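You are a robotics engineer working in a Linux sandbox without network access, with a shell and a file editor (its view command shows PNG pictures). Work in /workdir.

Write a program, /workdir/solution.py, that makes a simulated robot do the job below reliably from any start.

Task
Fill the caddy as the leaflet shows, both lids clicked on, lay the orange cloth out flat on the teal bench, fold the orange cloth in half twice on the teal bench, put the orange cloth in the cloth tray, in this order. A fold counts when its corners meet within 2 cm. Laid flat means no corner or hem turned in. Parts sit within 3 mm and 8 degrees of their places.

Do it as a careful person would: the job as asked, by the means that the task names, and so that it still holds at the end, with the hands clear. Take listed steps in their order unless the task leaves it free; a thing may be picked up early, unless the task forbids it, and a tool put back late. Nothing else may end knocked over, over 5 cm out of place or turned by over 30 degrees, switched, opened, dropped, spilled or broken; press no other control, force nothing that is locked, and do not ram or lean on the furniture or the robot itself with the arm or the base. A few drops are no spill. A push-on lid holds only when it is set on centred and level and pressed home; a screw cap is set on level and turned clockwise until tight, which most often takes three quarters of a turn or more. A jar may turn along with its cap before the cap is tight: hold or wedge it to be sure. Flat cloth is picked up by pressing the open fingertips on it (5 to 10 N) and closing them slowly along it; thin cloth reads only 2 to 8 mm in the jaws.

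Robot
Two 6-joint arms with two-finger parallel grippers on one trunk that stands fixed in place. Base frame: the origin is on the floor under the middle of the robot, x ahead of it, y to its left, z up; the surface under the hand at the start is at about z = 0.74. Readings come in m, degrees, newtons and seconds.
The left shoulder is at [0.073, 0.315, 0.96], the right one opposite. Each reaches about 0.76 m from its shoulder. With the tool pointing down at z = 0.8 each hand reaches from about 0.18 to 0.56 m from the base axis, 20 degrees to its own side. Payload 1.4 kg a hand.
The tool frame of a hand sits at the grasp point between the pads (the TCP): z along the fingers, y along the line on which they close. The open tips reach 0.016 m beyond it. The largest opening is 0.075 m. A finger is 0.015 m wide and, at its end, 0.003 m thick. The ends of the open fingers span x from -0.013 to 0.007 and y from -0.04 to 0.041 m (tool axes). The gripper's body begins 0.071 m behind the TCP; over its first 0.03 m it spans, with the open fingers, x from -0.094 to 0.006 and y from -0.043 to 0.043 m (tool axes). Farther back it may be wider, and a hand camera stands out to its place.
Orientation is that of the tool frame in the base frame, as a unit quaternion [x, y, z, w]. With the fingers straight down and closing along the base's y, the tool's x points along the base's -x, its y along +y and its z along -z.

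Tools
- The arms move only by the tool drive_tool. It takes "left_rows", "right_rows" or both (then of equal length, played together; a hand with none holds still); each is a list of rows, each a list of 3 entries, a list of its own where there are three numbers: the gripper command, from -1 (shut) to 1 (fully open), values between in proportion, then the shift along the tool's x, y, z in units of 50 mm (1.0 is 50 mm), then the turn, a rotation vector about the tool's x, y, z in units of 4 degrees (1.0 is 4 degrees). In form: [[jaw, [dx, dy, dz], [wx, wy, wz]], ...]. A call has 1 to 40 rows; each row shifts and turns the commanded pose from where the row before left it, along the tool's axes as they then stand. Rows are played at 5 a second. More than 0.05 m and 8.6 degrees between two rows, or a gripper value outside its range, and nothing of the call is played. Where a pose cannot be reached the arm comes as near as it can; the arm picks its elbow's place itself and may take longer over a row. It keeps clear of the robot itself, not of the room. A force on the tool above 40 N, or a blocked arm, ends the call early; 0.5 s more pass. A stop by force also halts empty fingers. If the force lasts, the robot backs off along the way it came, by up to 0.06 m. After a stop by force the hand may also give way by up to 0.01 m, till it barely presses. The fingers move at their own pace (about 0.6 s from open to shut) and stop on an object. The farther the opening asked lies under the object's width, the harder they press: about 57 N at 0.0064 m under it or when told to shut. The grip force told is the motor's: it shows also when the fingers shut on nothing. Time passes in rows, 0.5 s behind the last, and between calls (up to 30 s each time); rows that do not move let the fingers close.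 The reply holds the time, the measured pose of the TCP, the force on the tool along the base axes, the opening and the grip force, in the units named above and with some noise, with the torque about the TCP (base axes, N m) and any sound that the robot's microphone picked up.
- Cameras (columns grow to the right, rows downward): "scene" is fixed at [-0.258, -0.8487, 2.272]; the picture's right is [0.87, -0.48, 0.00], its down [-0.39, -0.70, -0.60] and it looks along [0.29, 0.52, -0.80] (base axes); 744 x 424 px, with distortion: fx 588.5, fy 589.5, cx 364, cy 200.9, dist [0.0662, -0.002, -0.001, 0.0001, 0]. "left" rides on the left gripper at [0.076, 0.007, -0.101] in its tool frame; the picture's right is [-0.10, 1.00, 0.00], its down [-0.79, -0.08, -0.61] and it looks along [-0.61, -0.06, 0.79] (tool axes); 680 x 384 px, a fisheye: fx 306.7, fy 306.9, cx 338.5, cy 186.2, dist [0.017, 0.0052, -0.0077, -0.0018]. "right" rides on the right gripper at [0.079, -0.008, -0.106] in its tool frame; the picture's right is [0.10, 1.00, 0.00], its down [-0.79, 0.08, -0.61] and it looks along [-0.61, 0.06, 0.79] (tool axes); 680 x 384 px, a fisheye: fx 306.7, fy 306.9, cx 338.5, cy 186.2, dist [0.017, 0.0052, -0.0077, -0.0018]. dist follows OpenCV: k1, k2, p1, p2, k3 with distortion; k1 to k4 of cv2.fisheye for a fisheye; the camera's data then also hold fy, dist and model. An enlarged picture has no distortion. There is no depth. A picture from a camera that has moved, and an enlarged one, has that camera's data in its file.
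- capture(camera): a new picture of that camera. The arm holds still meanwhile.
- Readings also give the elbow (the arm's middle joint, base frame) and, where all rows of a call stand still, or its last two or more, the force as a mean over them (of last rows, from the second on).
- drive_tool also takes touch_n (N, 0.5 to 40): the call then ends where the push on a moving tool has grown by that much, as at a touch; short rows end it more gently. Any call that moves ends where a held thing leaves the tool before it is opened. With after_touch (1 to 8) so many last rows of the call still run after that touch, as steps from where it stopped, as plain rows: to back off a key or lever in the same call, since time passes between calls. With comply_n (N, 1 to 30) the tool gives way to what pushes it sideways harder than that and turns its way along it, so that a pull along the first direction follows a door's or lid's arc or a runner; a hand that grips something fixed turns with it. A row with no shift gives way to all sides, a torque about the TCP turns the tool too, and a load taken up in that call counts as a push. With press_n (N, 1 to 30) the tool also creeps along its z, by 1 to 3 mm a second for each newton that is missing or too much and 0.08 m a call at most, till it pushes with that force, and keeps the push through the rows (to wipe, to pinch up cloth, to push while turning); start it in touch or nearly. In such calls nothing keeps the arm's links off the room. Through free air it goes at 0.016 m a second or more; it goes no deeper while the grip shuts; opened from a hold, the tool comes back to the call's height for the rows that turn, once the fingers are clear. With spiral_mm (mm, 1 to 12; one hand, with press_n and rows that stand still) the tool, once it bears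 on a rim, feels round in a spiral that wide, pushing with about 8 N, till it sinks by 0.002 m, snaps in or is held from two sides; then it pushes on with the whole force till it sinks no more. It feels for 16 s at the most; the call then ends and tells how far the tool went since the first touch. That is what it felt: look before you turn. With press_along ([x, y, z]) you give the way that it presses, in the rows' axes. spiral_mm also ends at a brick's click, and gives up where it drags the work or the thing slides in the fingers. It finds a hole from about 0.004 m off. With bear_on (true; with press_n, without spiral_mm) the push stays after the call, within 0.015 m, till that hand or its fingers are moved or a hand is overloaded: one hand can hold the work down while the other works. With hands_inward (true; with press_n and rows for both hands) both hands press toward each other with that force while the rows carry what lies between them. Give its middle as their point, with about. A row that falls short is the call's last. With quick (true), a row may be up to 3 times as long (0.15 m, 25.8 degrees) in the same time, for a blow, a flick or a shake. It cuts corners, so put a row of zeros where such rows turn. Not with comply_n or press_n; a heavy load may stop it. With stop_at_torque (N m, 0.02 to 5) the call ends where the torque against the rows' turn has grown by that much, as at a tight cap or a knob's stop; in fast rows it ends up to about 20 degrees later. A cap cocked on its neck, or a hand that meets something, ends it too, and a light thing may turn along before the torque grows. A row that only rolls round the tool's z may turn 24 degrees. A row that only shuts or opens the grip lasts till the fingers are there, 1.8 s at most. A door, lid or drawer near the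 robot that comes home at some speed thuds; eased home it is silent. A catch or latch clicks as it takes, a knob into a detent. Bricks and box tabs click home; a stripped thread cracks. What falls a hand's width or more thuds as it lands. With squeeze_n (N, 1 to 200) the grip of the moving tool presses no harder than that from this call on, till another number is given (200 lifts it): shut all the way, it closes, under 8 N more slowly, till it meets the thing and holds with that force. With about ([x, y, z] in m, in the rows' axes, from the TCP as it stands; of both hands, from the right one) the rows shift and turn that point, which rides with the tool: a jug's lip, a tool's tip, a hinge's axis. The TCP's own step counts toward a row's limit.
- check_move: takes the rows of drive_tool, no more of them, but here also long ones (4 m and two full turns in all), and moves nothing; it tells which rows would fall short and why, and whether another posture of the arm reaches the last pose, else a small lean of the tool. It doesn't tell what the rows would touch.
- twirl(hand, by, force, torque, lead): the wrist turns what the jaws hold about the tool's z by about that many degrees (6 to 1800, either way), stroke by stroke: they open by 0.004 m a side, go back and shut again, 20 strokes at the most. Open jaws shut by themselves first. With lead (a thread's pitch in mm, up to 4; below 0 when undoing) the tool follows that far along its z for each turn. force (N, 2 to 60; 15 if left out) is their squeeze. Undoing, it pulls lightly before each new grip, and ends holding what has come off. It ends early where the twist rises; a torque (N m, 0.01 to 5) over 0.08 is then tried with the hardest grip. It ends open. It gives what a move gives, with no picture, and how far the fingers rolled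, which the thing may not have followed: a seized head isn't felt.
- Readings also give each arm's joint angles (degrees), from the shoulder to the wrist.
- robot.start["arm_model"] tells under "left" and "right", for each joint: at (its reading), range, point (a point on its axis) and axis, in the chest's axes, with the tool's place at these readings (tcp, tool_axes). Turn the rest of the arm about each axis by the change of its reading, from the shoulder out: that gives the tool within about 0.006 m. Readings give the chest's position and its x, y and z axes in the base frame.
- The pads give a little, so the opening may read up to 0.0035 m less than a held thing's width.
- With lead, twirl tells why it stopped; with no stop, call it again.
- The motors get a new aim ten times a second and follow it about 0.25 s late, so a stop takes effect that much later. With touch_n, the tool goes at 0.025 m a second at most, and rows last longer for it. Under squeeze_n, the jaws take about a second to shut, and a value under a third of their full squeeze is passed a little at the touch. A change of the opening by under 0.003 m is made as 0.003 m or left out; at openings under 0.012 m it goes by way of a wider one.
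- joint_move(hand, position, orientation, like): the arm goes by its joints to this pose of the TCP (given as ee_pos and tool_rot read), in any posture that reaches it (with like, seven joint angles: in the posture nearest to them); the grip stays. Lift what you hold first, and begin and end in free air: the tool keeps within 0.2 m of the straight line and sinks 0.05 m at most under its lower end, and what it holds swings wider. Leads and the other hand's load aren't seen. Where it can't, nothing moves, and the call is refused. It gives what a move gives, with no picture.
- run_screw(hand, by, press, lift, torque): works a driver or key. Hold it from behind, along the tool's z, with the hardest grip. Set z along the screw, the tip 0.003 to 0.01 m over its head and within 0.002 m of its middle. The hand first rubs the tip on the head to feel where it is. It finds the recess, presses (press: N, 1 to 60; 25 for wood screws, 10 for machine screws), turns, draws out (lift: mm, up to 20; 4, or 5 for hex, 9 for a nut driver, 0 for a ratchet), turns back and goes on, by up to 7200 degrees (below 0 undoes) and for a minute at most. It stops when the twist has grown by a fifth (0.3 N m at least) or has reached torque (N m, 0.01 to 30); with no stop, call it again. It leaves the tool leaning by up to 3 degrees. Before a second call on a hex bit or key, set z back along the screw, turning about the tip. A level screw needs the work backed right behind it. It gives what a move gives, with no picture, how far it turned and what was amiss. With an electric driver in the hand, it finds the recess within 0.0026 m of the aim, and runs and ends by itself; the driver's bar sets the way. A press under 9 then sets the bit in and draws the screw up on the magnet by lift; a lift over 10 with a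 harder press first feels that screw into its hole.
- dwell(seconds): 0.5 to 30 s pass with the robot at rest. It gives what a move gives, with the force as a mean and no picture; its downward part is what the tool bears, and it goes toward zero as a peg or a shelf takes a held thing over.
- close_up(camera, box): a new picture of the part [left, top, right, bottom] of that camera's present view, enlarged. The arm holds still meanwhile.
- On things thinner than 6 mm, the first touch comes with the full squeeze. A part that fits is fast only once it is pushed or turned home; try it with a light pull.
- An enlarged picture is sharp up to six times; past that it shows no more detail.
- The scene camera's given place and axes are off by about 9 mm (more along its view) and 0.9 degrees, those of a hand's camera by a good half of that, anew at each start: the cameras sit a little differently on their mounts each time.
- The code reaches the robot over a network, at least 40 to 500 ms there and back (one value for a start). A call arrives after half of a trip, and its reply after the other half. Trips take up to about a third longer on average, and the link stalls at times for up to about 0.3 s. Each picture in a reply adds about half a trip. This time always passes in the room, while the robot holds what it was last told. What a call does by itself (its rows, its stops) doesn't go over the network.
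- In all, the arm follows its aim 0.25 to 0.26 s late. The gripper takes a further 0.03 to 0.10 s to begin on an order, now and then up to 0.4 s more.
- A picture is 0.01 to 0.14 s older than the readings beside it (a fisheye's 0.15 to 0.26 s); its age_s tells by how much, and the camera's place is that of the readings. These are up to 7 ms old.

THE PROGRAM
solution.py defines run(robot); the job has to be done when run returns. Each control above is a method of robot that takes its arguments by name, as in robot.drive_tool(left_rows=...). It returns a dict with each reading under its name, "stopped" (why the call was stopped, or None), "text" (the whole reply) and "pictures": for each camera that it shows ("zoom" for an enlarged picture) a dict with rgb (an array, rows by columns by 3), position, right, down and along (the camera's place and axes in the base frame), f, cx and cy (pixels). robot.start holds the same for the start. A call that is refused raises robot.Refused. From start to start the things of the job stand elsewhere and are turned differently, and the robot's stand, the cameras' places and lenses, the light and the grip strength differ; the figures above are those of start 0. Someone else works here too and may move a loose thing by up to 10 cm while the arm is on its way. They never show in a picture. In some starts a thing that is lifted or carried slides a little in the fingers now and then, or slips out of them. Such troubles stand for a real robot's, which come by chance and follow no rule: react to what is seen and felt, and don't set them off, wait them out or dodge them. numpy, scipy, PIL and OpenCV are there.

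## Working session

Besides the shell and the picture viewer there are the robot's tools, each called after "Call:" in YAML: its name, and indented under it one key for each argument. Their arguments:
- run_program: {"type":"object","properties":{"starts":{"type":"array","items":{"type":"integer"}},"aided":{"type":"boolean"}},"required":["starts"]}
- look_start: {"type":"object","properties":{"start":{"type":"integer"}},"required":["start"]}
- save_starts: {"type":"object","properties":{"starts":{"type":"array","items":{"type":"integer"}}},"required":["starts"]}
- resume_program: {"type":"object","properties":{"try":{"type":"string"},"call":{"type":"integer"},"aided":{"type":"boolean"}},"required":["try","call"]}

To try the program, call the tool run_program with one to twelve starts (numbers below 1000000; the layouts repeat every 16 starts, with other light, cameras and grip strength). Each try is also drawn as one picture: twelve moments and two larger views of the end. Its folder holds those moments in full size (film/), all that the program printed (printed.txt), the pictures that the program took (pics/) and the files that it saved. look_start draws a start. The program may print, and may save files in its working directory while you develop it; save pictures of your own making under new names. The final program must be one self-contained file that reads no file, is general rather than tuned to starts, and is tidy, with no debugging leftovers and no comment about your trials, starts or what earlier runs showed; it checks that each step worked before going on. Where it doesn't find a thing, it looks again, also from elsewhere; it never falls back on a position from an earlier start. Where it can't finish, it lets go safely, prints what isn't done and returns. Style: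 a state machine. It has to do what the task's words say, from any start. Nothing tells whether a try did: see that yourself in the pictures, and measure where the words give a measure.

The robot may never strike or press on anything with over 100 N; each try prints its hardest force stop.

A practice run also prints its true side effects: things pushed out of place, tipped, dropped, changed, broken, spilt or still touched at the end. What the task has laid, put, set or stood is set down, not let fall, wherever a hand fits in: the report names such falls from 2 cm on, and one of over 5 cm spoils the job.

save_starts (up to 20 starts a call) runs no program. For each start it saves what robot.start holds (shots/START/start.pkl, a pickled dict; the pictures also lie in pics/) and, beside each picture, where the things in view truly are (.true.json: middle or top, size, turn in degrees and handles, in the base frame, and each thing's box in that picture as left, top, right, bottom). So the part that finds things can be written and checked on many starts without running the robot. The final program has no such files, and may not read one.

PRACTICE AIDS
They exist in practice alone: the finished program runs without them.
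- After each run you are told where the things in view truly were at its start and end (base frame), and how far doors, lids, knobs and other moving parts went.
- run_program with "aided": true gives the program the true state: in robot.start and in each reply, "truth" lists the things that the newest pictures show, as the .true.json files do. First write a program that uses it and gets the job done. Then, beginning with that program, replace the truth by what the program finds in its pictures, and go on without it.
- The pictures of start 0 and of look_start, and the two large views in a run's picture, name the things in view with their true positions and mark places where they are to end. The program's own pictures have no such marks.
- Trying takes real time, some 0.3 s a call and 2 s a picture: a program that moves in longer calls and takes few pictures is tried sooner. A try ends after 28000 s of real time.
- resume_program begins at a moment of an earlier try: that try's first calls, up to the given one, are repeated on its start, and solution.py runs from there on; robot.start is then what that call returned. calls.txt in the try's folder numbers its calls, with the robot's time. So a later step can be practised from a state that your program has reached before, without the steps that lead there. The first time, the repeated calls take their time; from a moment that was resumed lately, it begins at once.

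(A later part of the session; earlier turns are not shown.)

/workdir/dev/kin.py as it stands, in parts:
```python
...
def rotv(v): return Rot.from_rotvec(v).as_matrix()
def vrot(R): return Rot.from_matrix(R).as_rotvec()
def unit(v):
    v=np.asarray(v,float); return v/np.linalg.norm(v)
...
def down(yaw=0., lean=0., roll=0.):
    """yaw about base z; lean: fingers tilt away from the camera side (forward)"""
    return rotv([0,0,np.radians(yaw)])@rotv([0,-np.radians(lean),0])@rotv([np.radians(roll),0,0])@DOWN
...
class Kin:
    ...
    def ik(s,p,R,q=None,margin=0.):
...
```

Call:
run_program:
  starts: [3]

```text
start 3: the program ran to its end; ended at 78 s after 59 calls; force stops 0; side effects: none; picture: runs/003_start3/film.png
truly, at the start (base frame, m): blue pump dispenser middle [0.459, 0.192, 0.777], turned -39.0 degrees; white swab tube middle [0.457, 0.419, 0.779], turned -93.0 degrees; yellow cleaner dropper middle [0.38, 0.205, 0.785], turned 100.0 degrees; red dust blower middle [0.35, 0.496, 0.79], turned -162.0 degrees; steel dispenser lid middle [0.316, 0.15, 0.747], turned -175.0 degrees; green tube lid middle [0.361, 0.384, 0.747], turned -82.0 degrees; orange cloth middle [0.509, 0.019, 0.757], its own corners [[0.547, 0.072, 0.741], [0.597, 0.004, 0.74], [0.432, -0.038, 0.741], [0.386, 0.119, 0.743]], 33% lying open; teal bench top [0.54, 0.1, 0.74], turned -90.0 degrees; cloth tray top [0.435, -0.3, 0.744], turned -90.0 degrees; cleaning caddy middle [0.535, 0.36, 0.753], turned -90.0 degrees; cloth tray middle [0.435, -0.3, 0.752], turned -90.0 degrees
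truly, at the end (base frame, m): blue pump dispenser middle [0.459, 0.192, 0.777], turned -39.0 degrees; white swab tube middle [0.457, 0.419, 0.779], turned -93.0 degrees; yellow cleaner dropper middle [0.38, 0.205, 0.785], turned 100.0 degrees; red dust blower middle [0.35, 0.496, 0.79], turned -162.0 degrees; steel dispenser lid middle [0.316, 0.15, 0.747], turned -175.0 degrees; green tube lid middle [0.361, 0.384, 0.747], turned -82.0 degrees; orange cloth middle [0.509, 0.019, 0.757], its own corners [[0.547, 0.072, 0.741], [0.597, 0.004, 0.74], [0.432, -0.038, 0.741], [0.386, 0.119, 0.743]], 33% lying open; teal bench top [0.54, 0.1, 0.74], turned -90.0 degrees; cloth tray top [0.435, -0.3, 0.744], turned -90.0 degrees; cloth tray middle [0.435, -0.3, 0.752], turned -90.0 degrees; cleaning caddy middle [0.535, 0.36, 0.753], turned -90.0 degrees; leaflet middle [0.714, 0.444, 0.873], turned -87.0 degrees
9  4.9] [ 1.12 -0.9   1.23] fk [ 0.1  0.  -0.4] F [-4.5, -2.6, -1.6] None 48.4 []
  still [0.  0.1 0.1] [-0.11  0.02 -0.23] [-4.2, -3.7, -2.7]
  still [0.1 0.  0. ] [0. 0. 0.] [-4.2, -1.7, -1.1]
left to [0.33 0.36 0.97] err [ 1.7  3.3 -3. ] [-0.23  1.26 -1.15] fk [ 0.1  0.3 -0.2] F [3.1, 0.6, 1.8] None 53.1 []
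  still [-0.2 -0.1 -0.1] [0. 0. 0.] [2.7, -0.5, 0.7]
  still [0. 0. 0.] [0. 0. 0.] [3.3, 1.2, 1.2]
left to [0.332 0.363 0.967] err [-1.1 -0.2  0. ] [0. 0. 0.] fk [-0.   0.3  0.4] F [2.0, 0.6, 0.9] None 57.1 []
left to [0.331 0.364 0.967] err [-0.2 -0.5  0. ] [-0.11  0.    0.12] fk [-0.4  0.2  0.1] F [2.1, 0.8, 0.4] None 58.3 []
left to [0.331 0.364 0.968] err [ 0.  -0.2 -1. ] [0. 0. 0.] fk [-0.3 -0.1  0.1] F [0.3, 0.9, -0.6] None 59.6 []
left to [0.333 0.363 0.967] err [-1.9 -0.3  0.1] [0. 0. 0.] fk [0.1 0.3 0.3] F [-0.9, 0.8, -0.5] None 60.8 []
left to [0.331 0.365 0.967] err [-0.3 -0.9  0.1] [0.   0.   0.11] fk [0.1 0.2 0.2] F [-0.1, 0.0, -1.0] None 62.1 []
left to [0.331 0.364 0.969] err [-0.2  0.3 -1.7] [0.   0.11 0.11] fk [-0.2  0.3  0. ] F [-0.4, -0.9, -1.4] None 63.3 []
left to [0.335 0.364 0.967] err [-0.3  0.   2.9] [ 0.22 -0.8  -0.11] fk [ 0.1  0.6 -0.1] F [-2.8, 0.2, -1.2] None 64.6 []
left to [0.334 0.368 0.97 ] err [ 0.5 -2.   0.4] [ 0.   -0.11  0.34] fk [0.1 0.2 0.2] F [-3.6, -1.0, -2.0] None 65.9 []
left to [0.335 0.366 0.975] err [0.7 0.4 0.5] [ 0.11 -0.23 -0.  ] fk [ 0.3  0.  -0. ] F [-2.6, -1.6, -1.8] None 67.1 []
left to [0.335 0.367 0.975] err [1.1 0.1 0. ] [0. 0. 0.] fk [ 0.2 -0.1 -0. ] F [-2.3, -1.1, -2.0] None 68.4 []
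left to [0.336 0.366 0.975] err [0.1 1.  0.1] [-0.   -0.11 -0.  ] fk [ 0.1 -0.1 -0.1] F [-1.7, -0.1, -0.1] None 69.6 []
left to [0.336 0.367 0.974] err [0.1 0.1 1. ] [0. 0. 0.] fk [0.3 0.4 0.2] F [-1.3, -0.1, -0.9] None 70.9 []
left to [0.334 0.367 0.975] err [2. 0. 0.] [ 0.   -0.    0.11] fk [ 0.4 -0.1  0.2] F [0.0, -0.4, -1.0] None 72.1 []
left to [0.336 0.365 0.975] err [0.1 1.7 0. ] [-0.    0.   -0.11] fk [-0.1  0.1 -0.1] F [1.1, 0.0, -0.6] None 73.4 []
left to [0.336 0.367 0.973] err [0.1 0.2 1.9] [0. 0. 0.] fk [ 0.2  0.  -0.1] F [1.5, 0.0, 0.9] None 74.6 []
left to [0.332 0.367 0.975] err [ 1.3 -0.6 -2.2] [-0.23  0.57  0.  ] fk [-0.  0.  0.] F [3.0, 0.5, 1.2] None 75.9 []
left to [0.334 0.362 0.973] err [-1.6  2.3 -1.7] [-0.11  0.46 -0.23] fk [ 0.2 -0.1  0.3] F [3.8, 0.8, 1.7] None 77.1 []
left to [0.332 0.365 0.967] err [-1.  -0.4  1.9] [ 0.    0.23 -0.  ] fk [ 0.3  0.1 -0.1] F [2.6, 1.1, 1.2] None 78.4 []
```

```bash
cd /workdir; cat runs/003_start3/printed.txt; ls runs/003_start3
```

```text
right to [ 0.27 -0.3   0.96] err [ 1.   1.  -0.1] [-0.8   0.8  -0.57] fk [-0.2  0.4 -0.2] F [2.8, 0.4, 0.9] None 2.6 []
left to [0.33 0.36 0.97] err [-0.5 -1.4  4.2] [ 0.34 -0.23  0.69] fk [-0.1 -0.1 -0.1] F [1.8, 0.6, 1.8] None 4.5 []
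  still [ 0.1  0.1 -0.4] [ 0.    0.   -0.11] [1.5, -0.4, 1.6]
  still [-0.1  0.  -0.1] [0. 0. 0.] [2.6, -0.1, 1.5]
left to [0.43 0.36 0.93] err [-6.1  1.7 -3.6] [ 0.11  0.46 -0.57] fk [ 0.3 -0.3 -0.2] F [-4.9, -0.6, -1.5] None 9.1 []
  still [0.1 0.  0. ] [ 0.11 -0.   -0.  ] [-5.3, -1.0, -1.0]
  still [ 0.2 -0.1  0.1] [0. 0. 0.] [-5.2, -0.6, -0.7]
left to [0.48 0.36 0.9 ] err [-2.4  2.2  3.4] [ 0.24  1.17 -0.09] fk [-0.4  0.2 -0.2] F [-5.5, -0.8, -0.6] None 13.6 []
  still [ 1.4 -0.5  0.2] [-0.23 -0.46 -0.02] [-4.1, 0.1, -1.4]
  still [0.1 0.  0. ] [0. 0. 0.] [-3.6, -1.1, 0.2]
left to [0.53 0.3  0.88] err [  4.9  -5.2 -14.4] [-0.71  1.1  -0.51] fk [ 0.2 -0.5  0.6] F [4.9, -0.3, -0.7] None 18.0 []
  still [0.1 0.  0.1] [-0.02  0.    0.11] [4.8, -0.2, -0.1]
  still [0. 0. 0.] [0. 0. 0.] [5.4, 0.2, 0.1]
left to [0.53 0.36 0.88] err [ 1.6 -1.7 17. ] [-0.11 -2.81 -0.36] fk [0.3 0.2 0.4] F [-6.6, -1.3, -1.2] None 23.9 []
  still [0.  0.1 0. ] [-0.07  0.09  0.  ] [-6.0, -1.2, -0.9]
  still [0.1 0.1 0. ] [-0.03 -0.16 -0.01] [-6.2, -1.3, -0.8]
left to [0.53 0.36 0.88] err [-0.2  9.4  2.8] [1.2  0.18 2.1 ] fk [-0.1  0.1 -0.3] F [-7.2, -0.5, -0.2] None 31.7 []
  still [ 0.1 -0.1  0. ] [ 0.   -0.01 -0.16] [-7.2, -0.7, -0.8]
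  still [ 0.1 -0.1  0. ] [0. 0. 0.] [-5.8, 0.0, -0.3]
left to [0.33 0.36 0.97] err [ 8.2 -3.6 -7.8] [-1.26  0.23 -2.06] fk [ 0.1  0.  -0.1] F [3.0, 0.1, 0.8] None 37.6 []
  still [-0.2  0.   0. ] [0.   0.   0.11] [3.2, 0.8, 0.2]
  still [-0.1  0.  -0.1] [0. 0. 0.] [2.5, 0.7, 0.4]
left to [0.38 0.2  0.95] err [-13.1   5.    0.3] [0.01 1.28 0.17] fk [ 0.4 -0.2 -0. ] F [-3.5, 0.5, -1.3] None 42.6 []
  still [ 0.2 -0.1  0.1] [ 0.02 -0.11  0.11] [-4.6, 0.7, -0.8]
  still [ 0.1 -0.2  0.1] [ 0.   -0.    0.11] [-3.6, 0.6, -1.5]
left to [0.38 0.5  0.95] err [ 3.1 -1.9  4.9] [ 1.12 -0.9   1.23] fk [ 0.1  0.  -0.4] F [-4.5, -2.6, -1.6] None 48.4 []
  still [0.  0.1 0.1] [-0.11  0.02 -0.23] [-4.2, -3.7, -2.7]
  still [0.1 0.  0. ] [0. 0. 0.] [-4.2, -1.7, -1.1]
left to [0.33 0.36 0.97] err [ 1.7  3.3 -3. ] [-0.23  1.26 -1.15] fk [ 0.1  0.3 -0.2] F [3.1, 0.6, 1.8] None 53.1 []
  still [-0.2 -0.1 -0.1] [0. 0. 0.] [2.7, -0.5, 0.7]
  still [0. 0. 0.] [0. 0. 0.] [3.3, 1.2, 1.2]
left to [0.332 0.363 0.967] err [-1.1 -0.2  0. ] [0. 0. 0.] fk [-0.   0.3  0.4] F [2.0, 0.6, 0.9] None 57.1 []
left to [0.331 0.364 0.967] err [-0.2 -0.5  0. ] [-0.11  0.    0.12] fk [-0.4  0.2  0.1] F [2.1, 0.8, 0.4] None 58.3 []
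left to [0.331 0.364 0.968] err [ 0.  -0.2 -1. ] [0. 0. 0.] fk [-0.3 -0.1  0.1] F [0.3, 0.9, -0.6] None 59.6 []
left to [0.333 0.363 0.967] err [-1.9 -0.3  0.1] [0. 0. 0.] fk [0.1 0.3 0.3] F [-0.9, 0.8, -0.5] None 60.8 []
left to [0.331 0.365 0.967] err [-0.3 -0.9  0.1] [0.   0.   0.11] fk [0.1 0.2 0.2] F [-0.1, 0.0, -1.0] None 62.1 []
left to [0.331 0.364 0.969] err [-0.2  0.3 -1.7] [0.   0.11 0.11] fk [-0.2  0.3  0. ] F [-0.4, -0.9, -1.4] None 63.3 []
left to [0.335 0.364 0.967] err [-0.3  0.   2.9] [ 0.22 -0.8  -0.11] fk [ 0.1  0.6 -0.1] F [-2.8, 0.2, -1.2] None 64.6 []
left to [0.334 0.368 0.97 ] err [ 0.5 -2.   0.4] [ 0.   -0.11  0.34] fk [0.1 0.2 0.2] F [-3.6, -1.0, -2.0] None 65.9 []
left to [0.335 0.366 0.975] err [0.7 0.4 0.5] [ 0.11 -0.23 -0.  ] fk [ 0.3  0.  -0. ] F [-2.6, -1.6, -1.8] None 67.1 []
left to [0.335 0.367 0.975] err [1.1 0.1 0. ] [0. 0. 0.] fk [ 0.2 -0.1 -0. ] F [-2.3, -1.1, -2.0] None 68.4 []
left to [0.336 0.366 0.975] err [0.1 1.  0.1] [-0.   -0.11 -0.  ] fk [ 0.1 -0.1 -0.1] F [-1.7, -0.1, -0.1] None 69.6 []
left to [0.336 0.367 0.974] err [0.1 0.1 1. ] [0. 0. 0.] fk [0.3 0.4 0.2] F [-1.3, -0.1, -0.9] None 70.9 []
left to [0.334 0.367 0.975] err [2. 0. 0.] [ 0.   -0.    0.11] fk [ 0.4 -0.1  0.2] F [0.0, -0.4, -1.0] None 72.1 []
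left to [0.336 0.365 0.975] err [0.1 1.7 0. ] [-0.    0.   -0.11] fk [-0.1  0.1 -0.1] F [1.1, 0.0, -0.6] None 73.4 []
left to [0.336 0.367 0.973] err [0.1 0.2 1.9] [0. 0. 0.] fk [ 0.2  0.  -0.1] F [1.5, 0.0, 0.9] None 74.6 []
left to [0.332 0.367 0.975] err [ 1.3 -0.6 -2.2] [-0.23  0.57  0.  ] fk [-0.  0.  0.] F [3.0, 0.5, 1.2] None 75.9 []
left to [0.334 0.362 0.973] err [-1.6  2.3 -1.7] [-0.11  0.46 -0.23] fk [ 0.2 -0.1  0.3] F [3.8, 0.8, 1.7] None 77.1 []
left to [0.332 0.365 0.967] err [-1.  -0.4  1.9] [ 0.    0.23 -0.  ] fk [ 0.3  0.1 -0.1] F [2.6, 1.1, 1.2] None 78.4 []
calls.txt
film
film.png
log.pkl
pics
printed.txt
solution.py
```

```bash
cd /workdir/dev; cat > cam.py <<'E'
class Cam:
    def __init__(s,pic):
        s.rgb=pic['rgb']; s.p=np.array(pic['position'],float)
        U,_,V=np.linalg.svd(np.array([pic['right'],pic['down'],pic['along']]).T); s.R=U@V
        s.f=np.array([pic['f'],pic.get('fy',pic['f'])]); s.c=np.array([pic['cx'],pic['cy']])
        s.model=pic.get('model'); s.k=np.array(pic.get('dist',[0,0,0,0,0]),float)
    def pix(s,X):
        """camera-frame points to pixels"""
        X=np.asarray(X,float); 
        if s.model=='fisheye':
            r=np.hypot(X[...,0],X[...,1])+1e-12; t=np.arctan2(r,X[...,2]); t2=np.minimum(t,1.45)**2
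            td=t*(1+t2*(s.k[0]+t2*(s.k[1]+t2*(s.k[2]+t2*s.k[3]))))
            return X[...,:2]*(td/r)[...,None]*s.f+s.c
        u=X[...,:2]/np.maximum(X[...,2:],1e-6)
        if s.model=='radial':
            r2=np.minimum((u**2).sum(-1,keepdims=True),2); u=u*(1+r2*(s.k[0]+r2*s.k[1]))
        return u*s.f+s.c
    def project(s,P): return s.pix((np.asarray(P,float)-s.p)@s.R)
    def dirs(s,uv):
        u=(np.asarray(uv,float)-s.c)/s.f
        if s.model=='fisheye':
            td=np.linalg.norm(u,axis=-1,keepdims=True)+1e-12; t=td.copy()
            for i in range(8):
                t2=np.minimum(t,1.45)**2; t=td/(1+t2*(s.k[0]+t2*(s.k[1]+t2*(s.k[2]+t2*s.k[3]))))
            return np.concatenate([u/td*np.sin(t),np.cos(t)],-1)
        if s.model=='radial':
            v=u.copy()
            for i in range(8):
                r2=(v**2).sum(-1,keepdims=True); v=u/(1+r2*(s.k[0]+r2*s.k[1]))
            u=v
        d=np.concatenate([u,np.ones_like(u[...,:1])],-1); return d/np.linalg.norm(d,axis=-1,keepdims=True)
    def rays(s,uv): return s.dirs(uv)@s.R.T
    def onplane(s,uv,z):
        d=s.rays(uv); return s.p+d*((z-s.p[2])/d[...,2:])
E
cat > a1.py <<'E'
from kin import *
exec(open('cam.py').read())
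log=pickle.load(open('../runs/003_start3/log.pkl','rb'))
ims=[]
for h,r,pic in log[:6]:
    c=Cam(pic); im=c.rgb[...,::-1].copy()
    X,Y=0.535,0.36
    box=np.array([[X-.037,Y-.105,.766],[X+.037,Y-.105,.766],[X+.037,Y+.105,.766],[X-.037,Y+.105,.766]])
    for i in range(4):
        P=np.linspace(box[i],box[(i+1)%4],20); cv2.polylines(im,[np.round(c.project(P)*16).astype(np.int32)],False,(0,0,255),1,cv2.LINE_AA,4)
    ims.append(im)
    R=Rot.from_quat(r['left_tool_rot']).as_matrix(); print(np.round(R.T@(c.p-r['left_ee_pos']),4),np.round(np.degrees(vrot(R.T@c.R)),2))
cv2.imwrite('../v/a.png',np.vstack([np.hstack(ims[i:i+2]) for i in (0,2,4)]))
E
python3 a1.py
```

```text
[ 0.0791  0.0073 -0.1062] [-28.57 -31.31  91.75]
[ 0.0792  0.0069 -0.1065] [-28.61 -31.29  91.77]
[ 0.0792  0.007  -0.1058] [-28.76 -31.66  91.55]
[ 0.0787  0.0071 -0.1064] [-28.59 -31.34  91.71]
[ 0.0797  0.0072 -0.1069] [-28.47 -31.39  91.63]
[ 0.0787  0.0077 -0.1063] [-28.5  -31.22  91.86]
```

View /workdir/v/a.png

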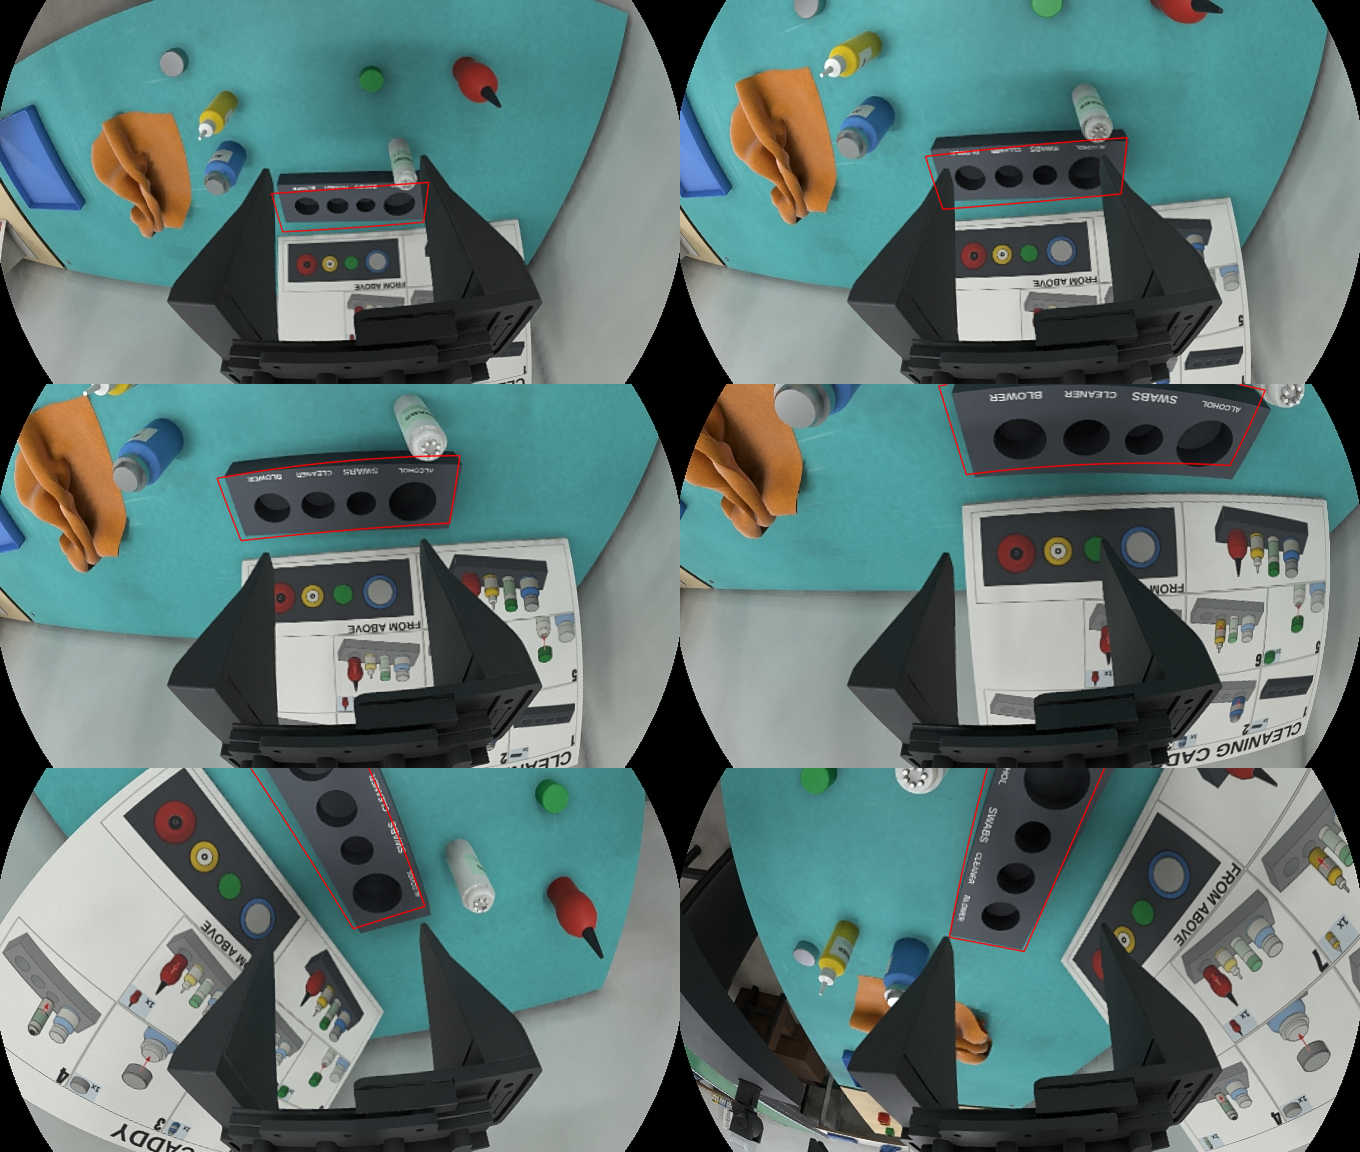

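```bash
cd /workdir/dev && cat > arm0.py <<'E'
A=np.array
class Bot:
    def __init__(s,robot):
        s.robot=robot; s.r=st=robot.start; s.log=[]; s.truth=st.get('truth')
        s.kin={h:Kin(st['arm_model'][h],np.array(st['chest position'])) for h in('left','right')} if 'arm_model' in st else pickle.loads(KIN)
        s.cmd={h:s.pose(h) for h in('left','right')}; s.jaw={h:1. if st[h+'_width']>0.07 else -1. for h in s.cmd}
    def pose(s,h): return A(s.r[h+'_ee_pos']),Rot.from_quat(s.r[h+'_tool_rot']).as_matrix()
    def rows(s,h,path):
        p0,R0=s.cmd[h]; out=[]
        for p,R,j in path:
            out.append([float(j),list(R0.T@(p-p0)/0.05),list(np.degrees(vrot(R0.T@R))/4)]); p0,R0=p,R
        return out
    def play(s,paths,tag='',**kw):
        n=max(len(p) for p in paths.values())
        paths={h:p+[p[-1]]*(n-len(p)) for h,p in paths.items()}
        for i in range(0,n,40):
            r=s.r=s.robot.drive_tool(**{h+'_rows':s.rows(h,p[i:i+40]) for h,p in paths.items()},**kw)
            for h,p in paths.items():
                s.cmd[h]=p[i:i+40][-1][:2]; s.jaw[h]=p[i:i+40][-1][2]
                if r['stopped'] or 'press_n' in kw: s.cmd[h]=s.pose(h)
            s.truth=r.get('truth',s.truth)
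            s.log.append(('move',tag,dict(s.cmd),kw,{k:v for k,v in r.items() if k!='pictures'}))
            if r['stopped']: break
        return r
    def line(s,h,way,jaw=None,step=0.03,turn=7,hold=0,n=None):
        p0,R0=s.cmd[h]; path=[]; jaw=s.jaw[h] if jaw is None else jaw
        for p,R in way:
            p=A(p,float); w=vrot(R0.T@R)
            m=n or int(max(1,np.ceil(np.linalg.norm(p-p0)/step),np.ceil(np.degrees(np.linalg.norm(w))/turn)))
            path+=[(p0+(p-p0)*i/m,R0@rotv(w*i/m),jaw) for i in range(1,m+1)]; p0,R0=p,R
        return path+[path[-1]]*hold
    def go(s,h,p,R=None,jaw=None,step=0.03,hold=0,tag='',**kw):
        return s.play({h:s.line(h,[(p,s.cmd[h][1] if R is None else R)],jaw,step,hold=hold)},tag,**kw)
    def go2(s,goals,step=0.03,hold=0,tag='',jaw=None,**kw):
        n=max(len(s.line(h,[g],step=step)) for h,g in goals.items())
        return s.play({h:s.line(h,[g],jaw,n=n,hold=hold) for h,g in goals.items()},tag,**kw)
    def snap(s,c,box=None,tag=''):
        r=s.robot.capture(camera=c) if box is None else s.robot.close_up(camera=c,box=box)
        pic=r['pictures'][c if box is None else 'zoom']; s.truth=r.get('truth',s.truth)
        s.log.append(('pic',tag,c,pic,{k:v for k,v in s.r.items() if k!='pictures'},s.truth)); return Cam(pic)
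    def thing(s,name): return [t for t in s.truth if t['name']==name][-1]
    def save(s): pickle.dump(s.log,open('log.pkl','wb'))
E
cat > e2.py <<'E'
def run(robot):
    b=Bot(robot)
    try: work(b)
    finally: b.save()
def work(b):
    t0=time.time()
    b.go('left',[0.25,0.4,0.97],down())
    b.snap('scene')
    c=b.thing('orange cloth'); print(c)
    oc=A(c['own_corners']); k=np.argmin(oc[:,0]+0.3*oc[:,1]); p=oc[k]; u=unit((A(c['centre'])-p)*[1,1,0])
    g=p+0.025*u; h='right'
    b.go(h,[g[0],g[1],0.86],down(),jaw=0,hold=3); b.snap(h)
    b.go(h,[g[0],g[1],0.785],hold=3); b.snap(h)
    r=b.go(h,[g[0],g[1],0.735],touch_n=4,step=0.005,tag='touch'); print(r['text'])
    b.snap(h)
    p,R=b.cmd[h]
    r=b.play({h:[(p,R,0)]*5},press_n=7,tag='press'); print(r['text'])
    p,R=b.cmd[h]
    r=b.play({h:[(p,R,j) for j in np.linspace(0,-1,10)]+[(p,R,-1)]*3},press_n=7,tag='pinch'); print(r['text'])
    b.snap(h); b.snap('scene')
    b.go(h,[g[0],g[1],0.85],step=0.015,hold=3); b.snap(h); b.snap('scene'); print(b.r['right_width'],b.thing('orange cloth'))
    b.go(h,[0.4,-0.05,1.0],down(30,20),step=0.02,hold=3);
    b.go(h,[0.4,-0.05,1.2],down(35,60),step=0.02,hold=3); b.snap(h); b.snap('scene'); print(b.r['right_width'],b.thing('orange cloth'))
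    b.go('left',[0.3,0.25,0.95],down(-60,30),hold=3); b.snap('left')
E
cat kin.py cam.py arm0.py e2.py > ../solution.py
```

```text
(no output)
```

Call:
run_program:
  starts: [4]
  aided: true

```text
start 4: the program ran to its end; ended at 34 s after 21 calls; force stops 0; side effects: wiping cloth is still touched; picture: runs/004_start4/film.png
truly, at the start (base frame, m): blue pump dispenser middle [0.353, 0.221, 0.777], turned -99.0 degrees; white swab tube middle [0.337, 0.405, 0.779], turned -62.0 degrees; yellow cleaner dropper middle [0.336, 0.497, 0.785], turned -129.0 degrees; red dust blower middle [0.235, 0.38, 0.79], turned -4.0 degrees; steel dispenser lid middle [0.251, 0.295, 0.747], turned -146.0 degrees; green tube lid middle [0.488, 0.452, 0.747], turned 153.0 degrees; orange cloth middle [0.409, -0.073, 0.757], its own corners [[0.433, -0.067, 0.741], [0.447, -0.13, 0.74], [0.293, -0.056, 0.741], [0.367, 0.072, 0.742]], 31% lying open; teal bench top [0.49, 0.05, 0.74], turned -90.0 degrees; cloth tray top [0.385, -0.35, 0.744], turned -90.0 degrees; cleaning caddy middle [0.485, 0.31, 0.753], turned -90.0 degrees; cloth tray middle [0.385, -0.35, 0.752], turned -90.0 degrees; leaflet middle [0.649, 0.372, 0.873], turned -93.0 degrees
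truly, at the end (base frame, m): blue pump dispenser middle [0.353, 0.221, 0.777], turned -99.0 degrees; white swab tube middle [0.337, 0.405, 0.779], turned -62.0 degrees; yellow cleaner dropper middle [0.336, 0.497, 0.785], turned -129.0 degrees; red dust blower middle [0.235, 0.38, 0.79], turned -4.0 degrees; steel dispenser lid middle [0.251, 0.295, 0.747], turned -146.0 degrees; green tube lid middle [0.488, 0.452, 0.747], turned 153.0 degrees; orange cloth middle [0.412, -0.036, 0.993], its own corners [[0.372, -0.07, 0.806], [0.412, -0.002, 0.877], [0.363, -0.054, 1.094], [0.4, -0.01, 0.953]], 10% lying open; teal bench top [0.49, 0.05, 0.74], turned -90.0 degrees; cloth tray top [0.385, -0.35, 0.744], turned -90.0 degrees; cleaning caddy middle [0.485, 0.31, 0.753], turned -90.0 degrees; leaflet middle [0.649, 0.372, 0.873], turned -93.0 degrees
(right hand): the force on the tool changed by as much as was asked; the commanded pose now lies on the row's line, as far along as the tool got
time_s: 12.7
left_ee_pos: [0.2541, 0.4025, 0.9685]
left_tool_rot: [-0.005, 1.0, 0.008, -0.002]
left_force: [-0.9, -0.5, -0.5]
left_mean force: [0.01, -0.02, -0.07]
left_torque: [0.0, 0.01, 0.0]
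left_width: 0.0751
left_finger_force: 0.0
left_joint angles: [-22.8, -2.9, 0.0, 110.0, 72.6, 90.9, -22.2]
left_elbow: [0.0661, 0.3031, 1.2239]
right_ee_pos: [0.3213, -0.0556, 0.7587]
right_tool_rot: [-0.002, 1.0, 0.01, 0.003]
right_force: [-1.9, -1.6, 4.0]
right_mean force: [-0.78, -0.78, 3.49]
right_torque: [-0.09, 0.05, 0.02]
right_width: 0.0371
right_finger_force: 0.0
right_joint angles: [38.3, 40.8, 0.0, 102.6, 35.6, 89.2, 38.2]
right_elbow: [0.2113, -0.181, 1.16]
right joints allow a turn about the tool's z of: [80.0, -160.0]
chest position: [0.0, 0.0, 0.96]
chest axes: [[1.0, 0.0, 0.0], [0.0, 1.0, 0.0], [0.0, 0.0, 1.0]]
head pan, tilt: [6.2, 60.6]
time_s: 17.9
left_ee_pos: [0.2541, 0.4025, 0.9685]
left_tool_rot: [-0.005, 1.0, 0.008, -0.001]
left_force: [-0.6, 0.7, 0.0]
left_mean force: [0.0, -0.18, -0.07]
left_torque: [0.0, 0.01, -0.01]
left_width: 0.0751
left_finger_force: 0.0
left_joint angles: [-22.8, -2.9, 0.0, 110.0, 72.6, 90.9, -22.2]
left_elbow: [0.0661, 0.3031, 1.2239]
right_ee_pos: [0.3215, -0.0563, 0.7578]
right_tool_rot: [-0.003, 1.0, 0.01, 0.003]
right_force: [-0.5, -3.1, 8.9]
right_mean force: [-1.68, -2.18, 8.5]
right_torque: [0.01, -0.01, 0.02]
right_width: 0.0013
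right_finger_force: 50.6
right_joint angles: [38.3, 40.9, 0.0, 102.6, 35.5, 89.2, 38.0]
right_elbow: [0.2113, -0.181, 1.16]
right joints allow a turn about the tool's z of: [80.0, -160.0]
chest position: [-0.0001, 0.0, 0.96]
chest axes: [[1.0, 0.0, 0.0001], [0.0, 1.0, 0.0], [-0.0001, 0.0, 1.0]]
head pan, tilt: [6.2, 60.6]
0.0013 {'name': 'orange cloth', 'centre': [0.403, -0.072, 0.761], 'corners': [[0.367, 0.072, 0.742], [0.268, -0.06, 0.78], [0.449, -0.157, 0.767], [0.493, -0.044, 0.741]], 'top_z': 0.815, 'own_corners': [[0.432, -0.067, 0.741], [0.447, -0.13, 0.74], [0.269, -0.05, 0.751], [0.367, 0.072, 0.742]], 'lies_open': 0.31}
0.0013 {'name': 'orange cloth', 'centre': [0.411, -0.037, 0.994], 'corners': [[0.452, 0.013, 0.892], [0.347, -0.05, 0.836], [0.38, -0.097, 1.1], [0.474, -0.052, 0.927]], 'top_z': 1.167, 'own_corners': [[0.371, -0.074, 0.807], [0.406, -0.004, 0.877], [0.363, -0.057, 1.094], [0.396, -0.012, 0.953]], 'lies_open': 0.1}
```

```bash
cd /workdir; grep -v "^left_\|chest\|elbow" runs/004_start4/printed.txt | head -40
cat > dev/sheet.py <<'E'
import sys,pickle,cv2,numpy as np,glob
def sheet(ims,cols,w,out='/workdir/v/a.png'):
    t=[]
    hh=max(int(i.shape[0]*w/i.shape[1]) for i in ims)
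    for i in ims:
        i=cv2.resize(i,(w,int(i.shape[0]*w/i.shape[1])),interpolation=cv2.INTER_AREA); t.append(cv2.copyMakeBorder(i,0,hh-i.shape[0],0,0,0))
    while len(t)%cols: t.append(t[0]*0)
    cv2.imwrite(out,np.vstack([np.hstack(t[i:i+cols]) for i in range(0,len(t),cols)]))
if __name__=='__main__':
    run=glob.glob('/workdir/runs/%03d_*'%int(sys.argv[1]))[0]; cols=int(sys.argv[2]); w=int(sys.argv[3])
    fs=[f for f in sorted(glob.glob(run+'/pics/*.png')) if not f.split('/')[-1].startswith('000')]
    if len(sys.argv)>4: fs=eval(sys.argv[4],{'fs':fs,'n':lambda f:int(f.split('/')[-1].split('_')[0])})
    ims=[]
    for f in fs:
        i=cv2.imread(f); cv2.putText(i,f.split('/')[-1][:-4],(5,28),0,1,(0,255,255),2); ims.append(i)
    sheet(ims,cols,w)
E
python3 dev/sheet.py 4 3 500
```

```text
{'name': 'orange cloth', 'centre': [0.409, -0.073, 0.757], 'corners': [[0.367, 0.072, 0.742], [0.282, -0.101, 0.741], [0.462, -0.15, 0.753], [0.487, -0.029, 0.741]], 'top_z': 0.806, 'own_corners': [[0.433, -0.067, 0.741], [0.447, -0.13, 0.74], [0.293, -0.056, 0.741], [0.367, 0.072, 0.742]], 'lies_open': 0.31}
time_s: 10.5
right_ee_pos: [0.3215, -0.0559, 0.7592]
right_tool_rot: [-0.002, 1.0, 0.01, 0.003]
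right_force: [-0.7, -0.2, 3.7]
right_torque: [-0.12, -0.01, 0.0]
right_width: 0.0369
right_finger_force: 0.1
right_joint angles: [38.3, 40.7, 0.0, 102.6, 35.7, 89.2, 38.2]
right joints allow a turn about the tool's z of: [80.0, -160.0]
head pan, tilt: [6.2, 60.6]
stopped in row 11 (right hand): the force on the tool changed by as much as was asked; the commanded pose now lies on the row's line, as far along as the tool got
time_s: 12.7
right_ee_pos: [0.3213, -0.0556, 0.7587]
right_tool_rot: [-0.002, 1.0, 0.01, 0.003]
right_force: [-1.9, -1.6, 4.0]
right_mean force: [-0.78, -0.78, 3.49]
right_torque: [-0.09, 0.05, 0.02]
right_width: 0.0371
right_finger_force: 0.0
right_joint angles: [38.3, 40.8, 0.0, 102.6, 35.6, 89.2, 38.2]
right joints allow a turn about the tool's z of: [80.0, -160.0]
head pan, tilt: [6.2, 60.6]
time_s: 17.9
right_ee_pos: [0.3215, -0.0563, 0.7578]
right_tool_rot: [-0.003, 1.0, 0.01, 0.003]
right_force: [-0.5, -3.1, 8.9]
right_mean force: [-1.68, -2.18, 8.5]
right_torque: [0.01, -0.01, 0.02]
right_width: 0.0013
right_finger_force: 50.6
right_joint angles: [38.3, 40.9, 0.0, 102.6, 35.5, 89.2, 38.0]
right joints allow a turn about the tool's z of: [80.0, -160.0]
head pan, tilt: [6.2, 60.6]
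0.0013 {'name': 'orange cloth', 'centre': [0.403, -0.072, 0.761], 'corners': [[0.367, 0.072, 0.742], [0.268, -0.06, 0.78], [0.449, -0.157, 0.767], [0.493, -0.044, 0.741]], 'top_z': 0.815, 'own_corners': [[0.432, -0.067, 0.741], [0.447, -0.13, 0.74], [0.269, -0.05, 0.751], [0.367, 0.072, 0.742]], 'lies_open': 0.31}
0.0013 {'name': 'orange cloth', 'centre': [0.411, -0.037, 0.994], 'corners': [[0.452, 0.013, 0.892], [0.347, -0.05, 0.836], [0.38, -0.097, 1.1], [0.474, -0.052, 0.927]], 'top_z': 1.167, 'own_corners': [[0.371, -0.074, 0.807], [0.406, -0.004, 0.877], [0.363, -0.057, 1.094], [0.396, -0.012, 0.953]], 'lies_open': 0.1}
```

View /workdir/v/a.png

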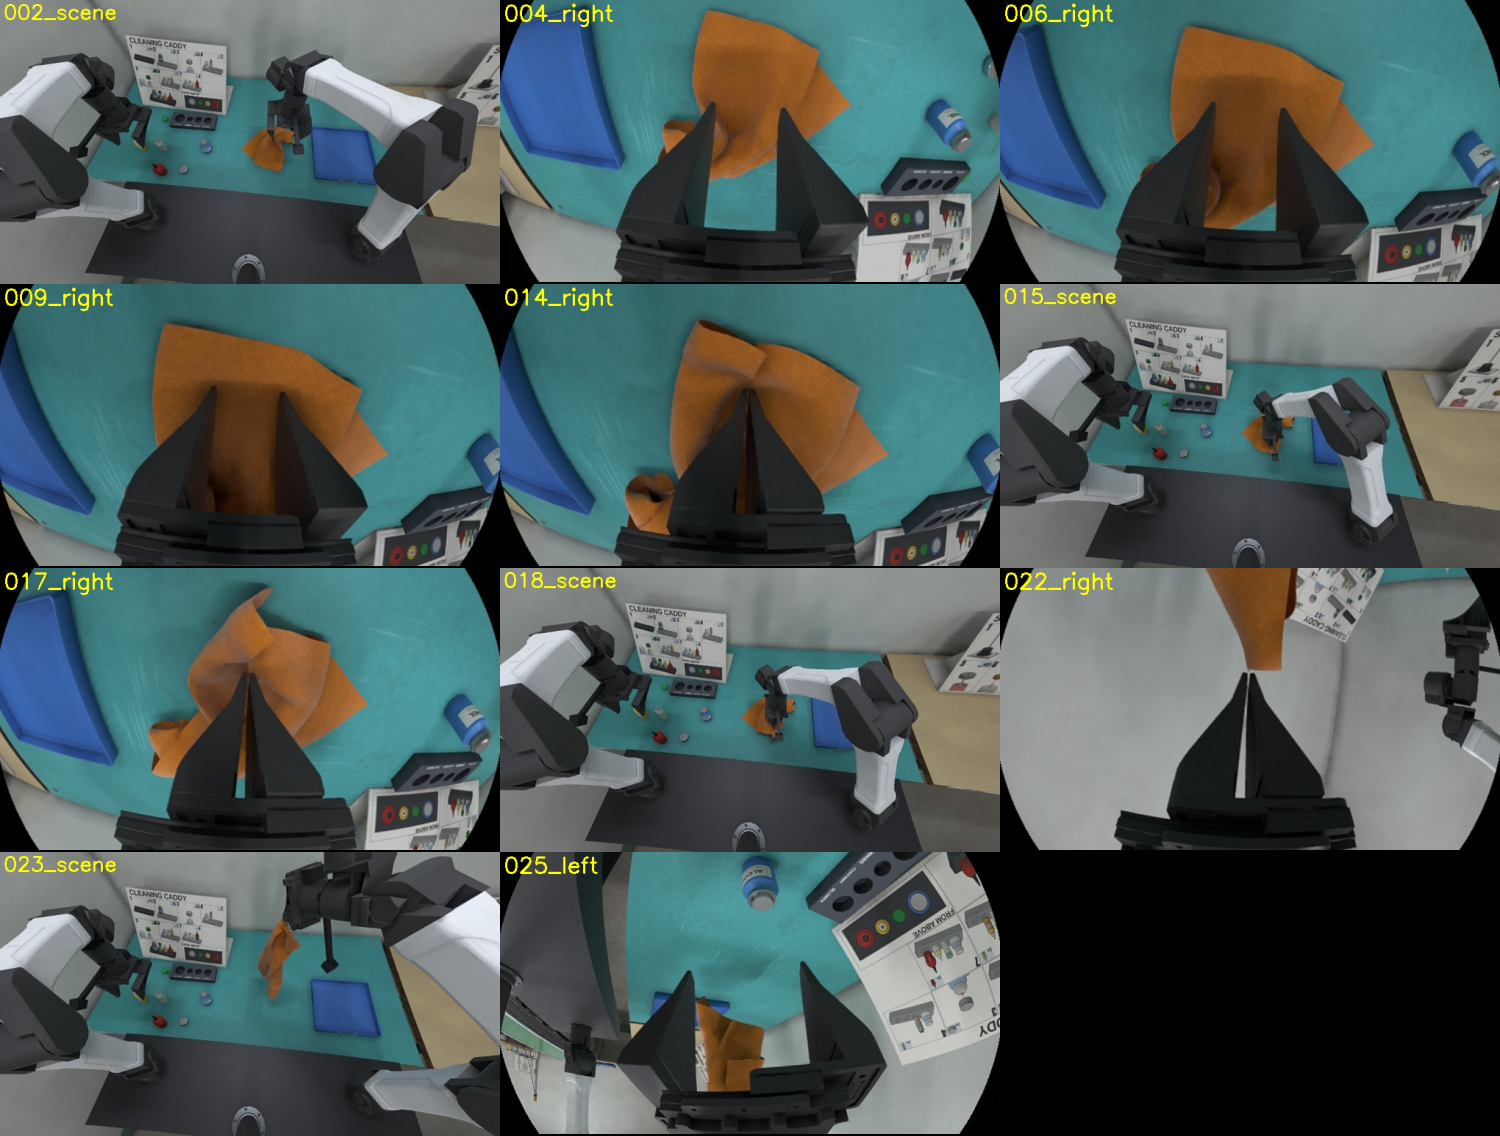

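```bash
cd /workdir; python3 dev/sheet.py 4 2 680 "[f for f in fs if n(f) in (14,17,22,23)]"; cat runs/004_start4/calls.txt | tr '\n' ';'
```

```text
1 1.9 s drive_tool;2 2.2 s capture;3 4.6 s drive_tool;4 4.9 s capture;5 7.1 s drive_tool;6 7.4 s capture;7 10.5 s drive_tool;8 10.8 s capture;9 12.7 s drive_tool;10 17.9 s drive_tool;11 18.2 s capture;12 18.7 s capture;13 21.7 s drive_tool;14 22.0 s capture;15 22.4 s capture;16 25.8 s drive_tool;17 29.3 s drive_tool;18 29.6 s capture;19 30.2 s capture;20 33.8 s drive_tool;21 34.1 s capture;
```

View /workdir/v/a.png

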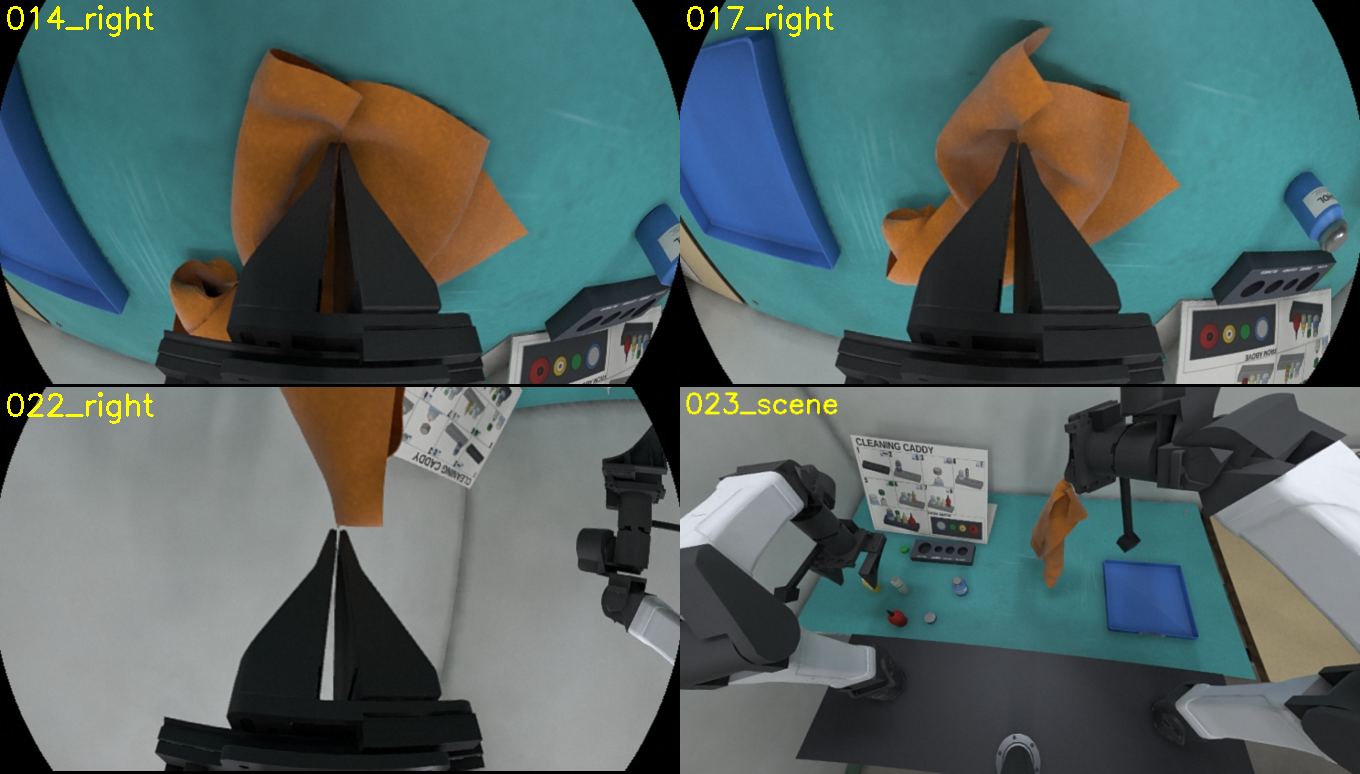

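```bash
cd /workdir/dev && cat > e3.py <<'E'
def run(robot):
    b=Bot(robot)
    b.log.append(('start',{k:v for k,v in robot.start.items()}))
    try: work(b)
    finally: b.save()
def work(b):
    rng=np.random.default_rng(1)
    b.go2({'left':(A([0.25,0.4,0.97]),down()),'right':(A([0.25,-0.4,0.97]),down())},hold=3)
    tray=A(b.thing('teal bench')['top'])+[-0.105,-0.4,0]; cad=A(b.thing('teal bench')['top'])+[-0.005,0.26,0]
    for i in range(16):
        g={}
        for h,c,by in(('left',cad,0.3),('right',tray,-0.3)):
            while 1:
                yaw=rng.uniform(-100,100); lean=rng.uniform(-12,25); z=rng.uniform(0.90,1.0) if h=='left' else rng.uniform(0.85,1.0)
                R=down(yaw,lean); d=down(yaw,lean+rng.uniform(15,28))[:,2]
                cp=c+rng.normal(0,0.02,3)*[1,1,0]-d/-d[2]*(z+0.1-0.74)
                p=cp-R@[0.078,0,-0.104]
                if h=='left' and (p[0]>cad[0]+0.0 or p[2]<0.89 or cp[0]>cad[0]+0.03): continue
                if abs(p[1])<0.14 or abs(cp[1])<0.08 or p[1]*by<0 or p[0]<0.2 or abs(p[1])>0.6: continue
                q,e=b.kin[h].ik(p,R,margin=0.08)
                if e<1e-3: break
            g[h]=(p,R)
        b.go2(g,hold=4)
        b.snap('left'); b.snap('right')
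E
cat kin.py cam.py arm0.py e3.py > ../solution.py
```

```text
(no output)
```

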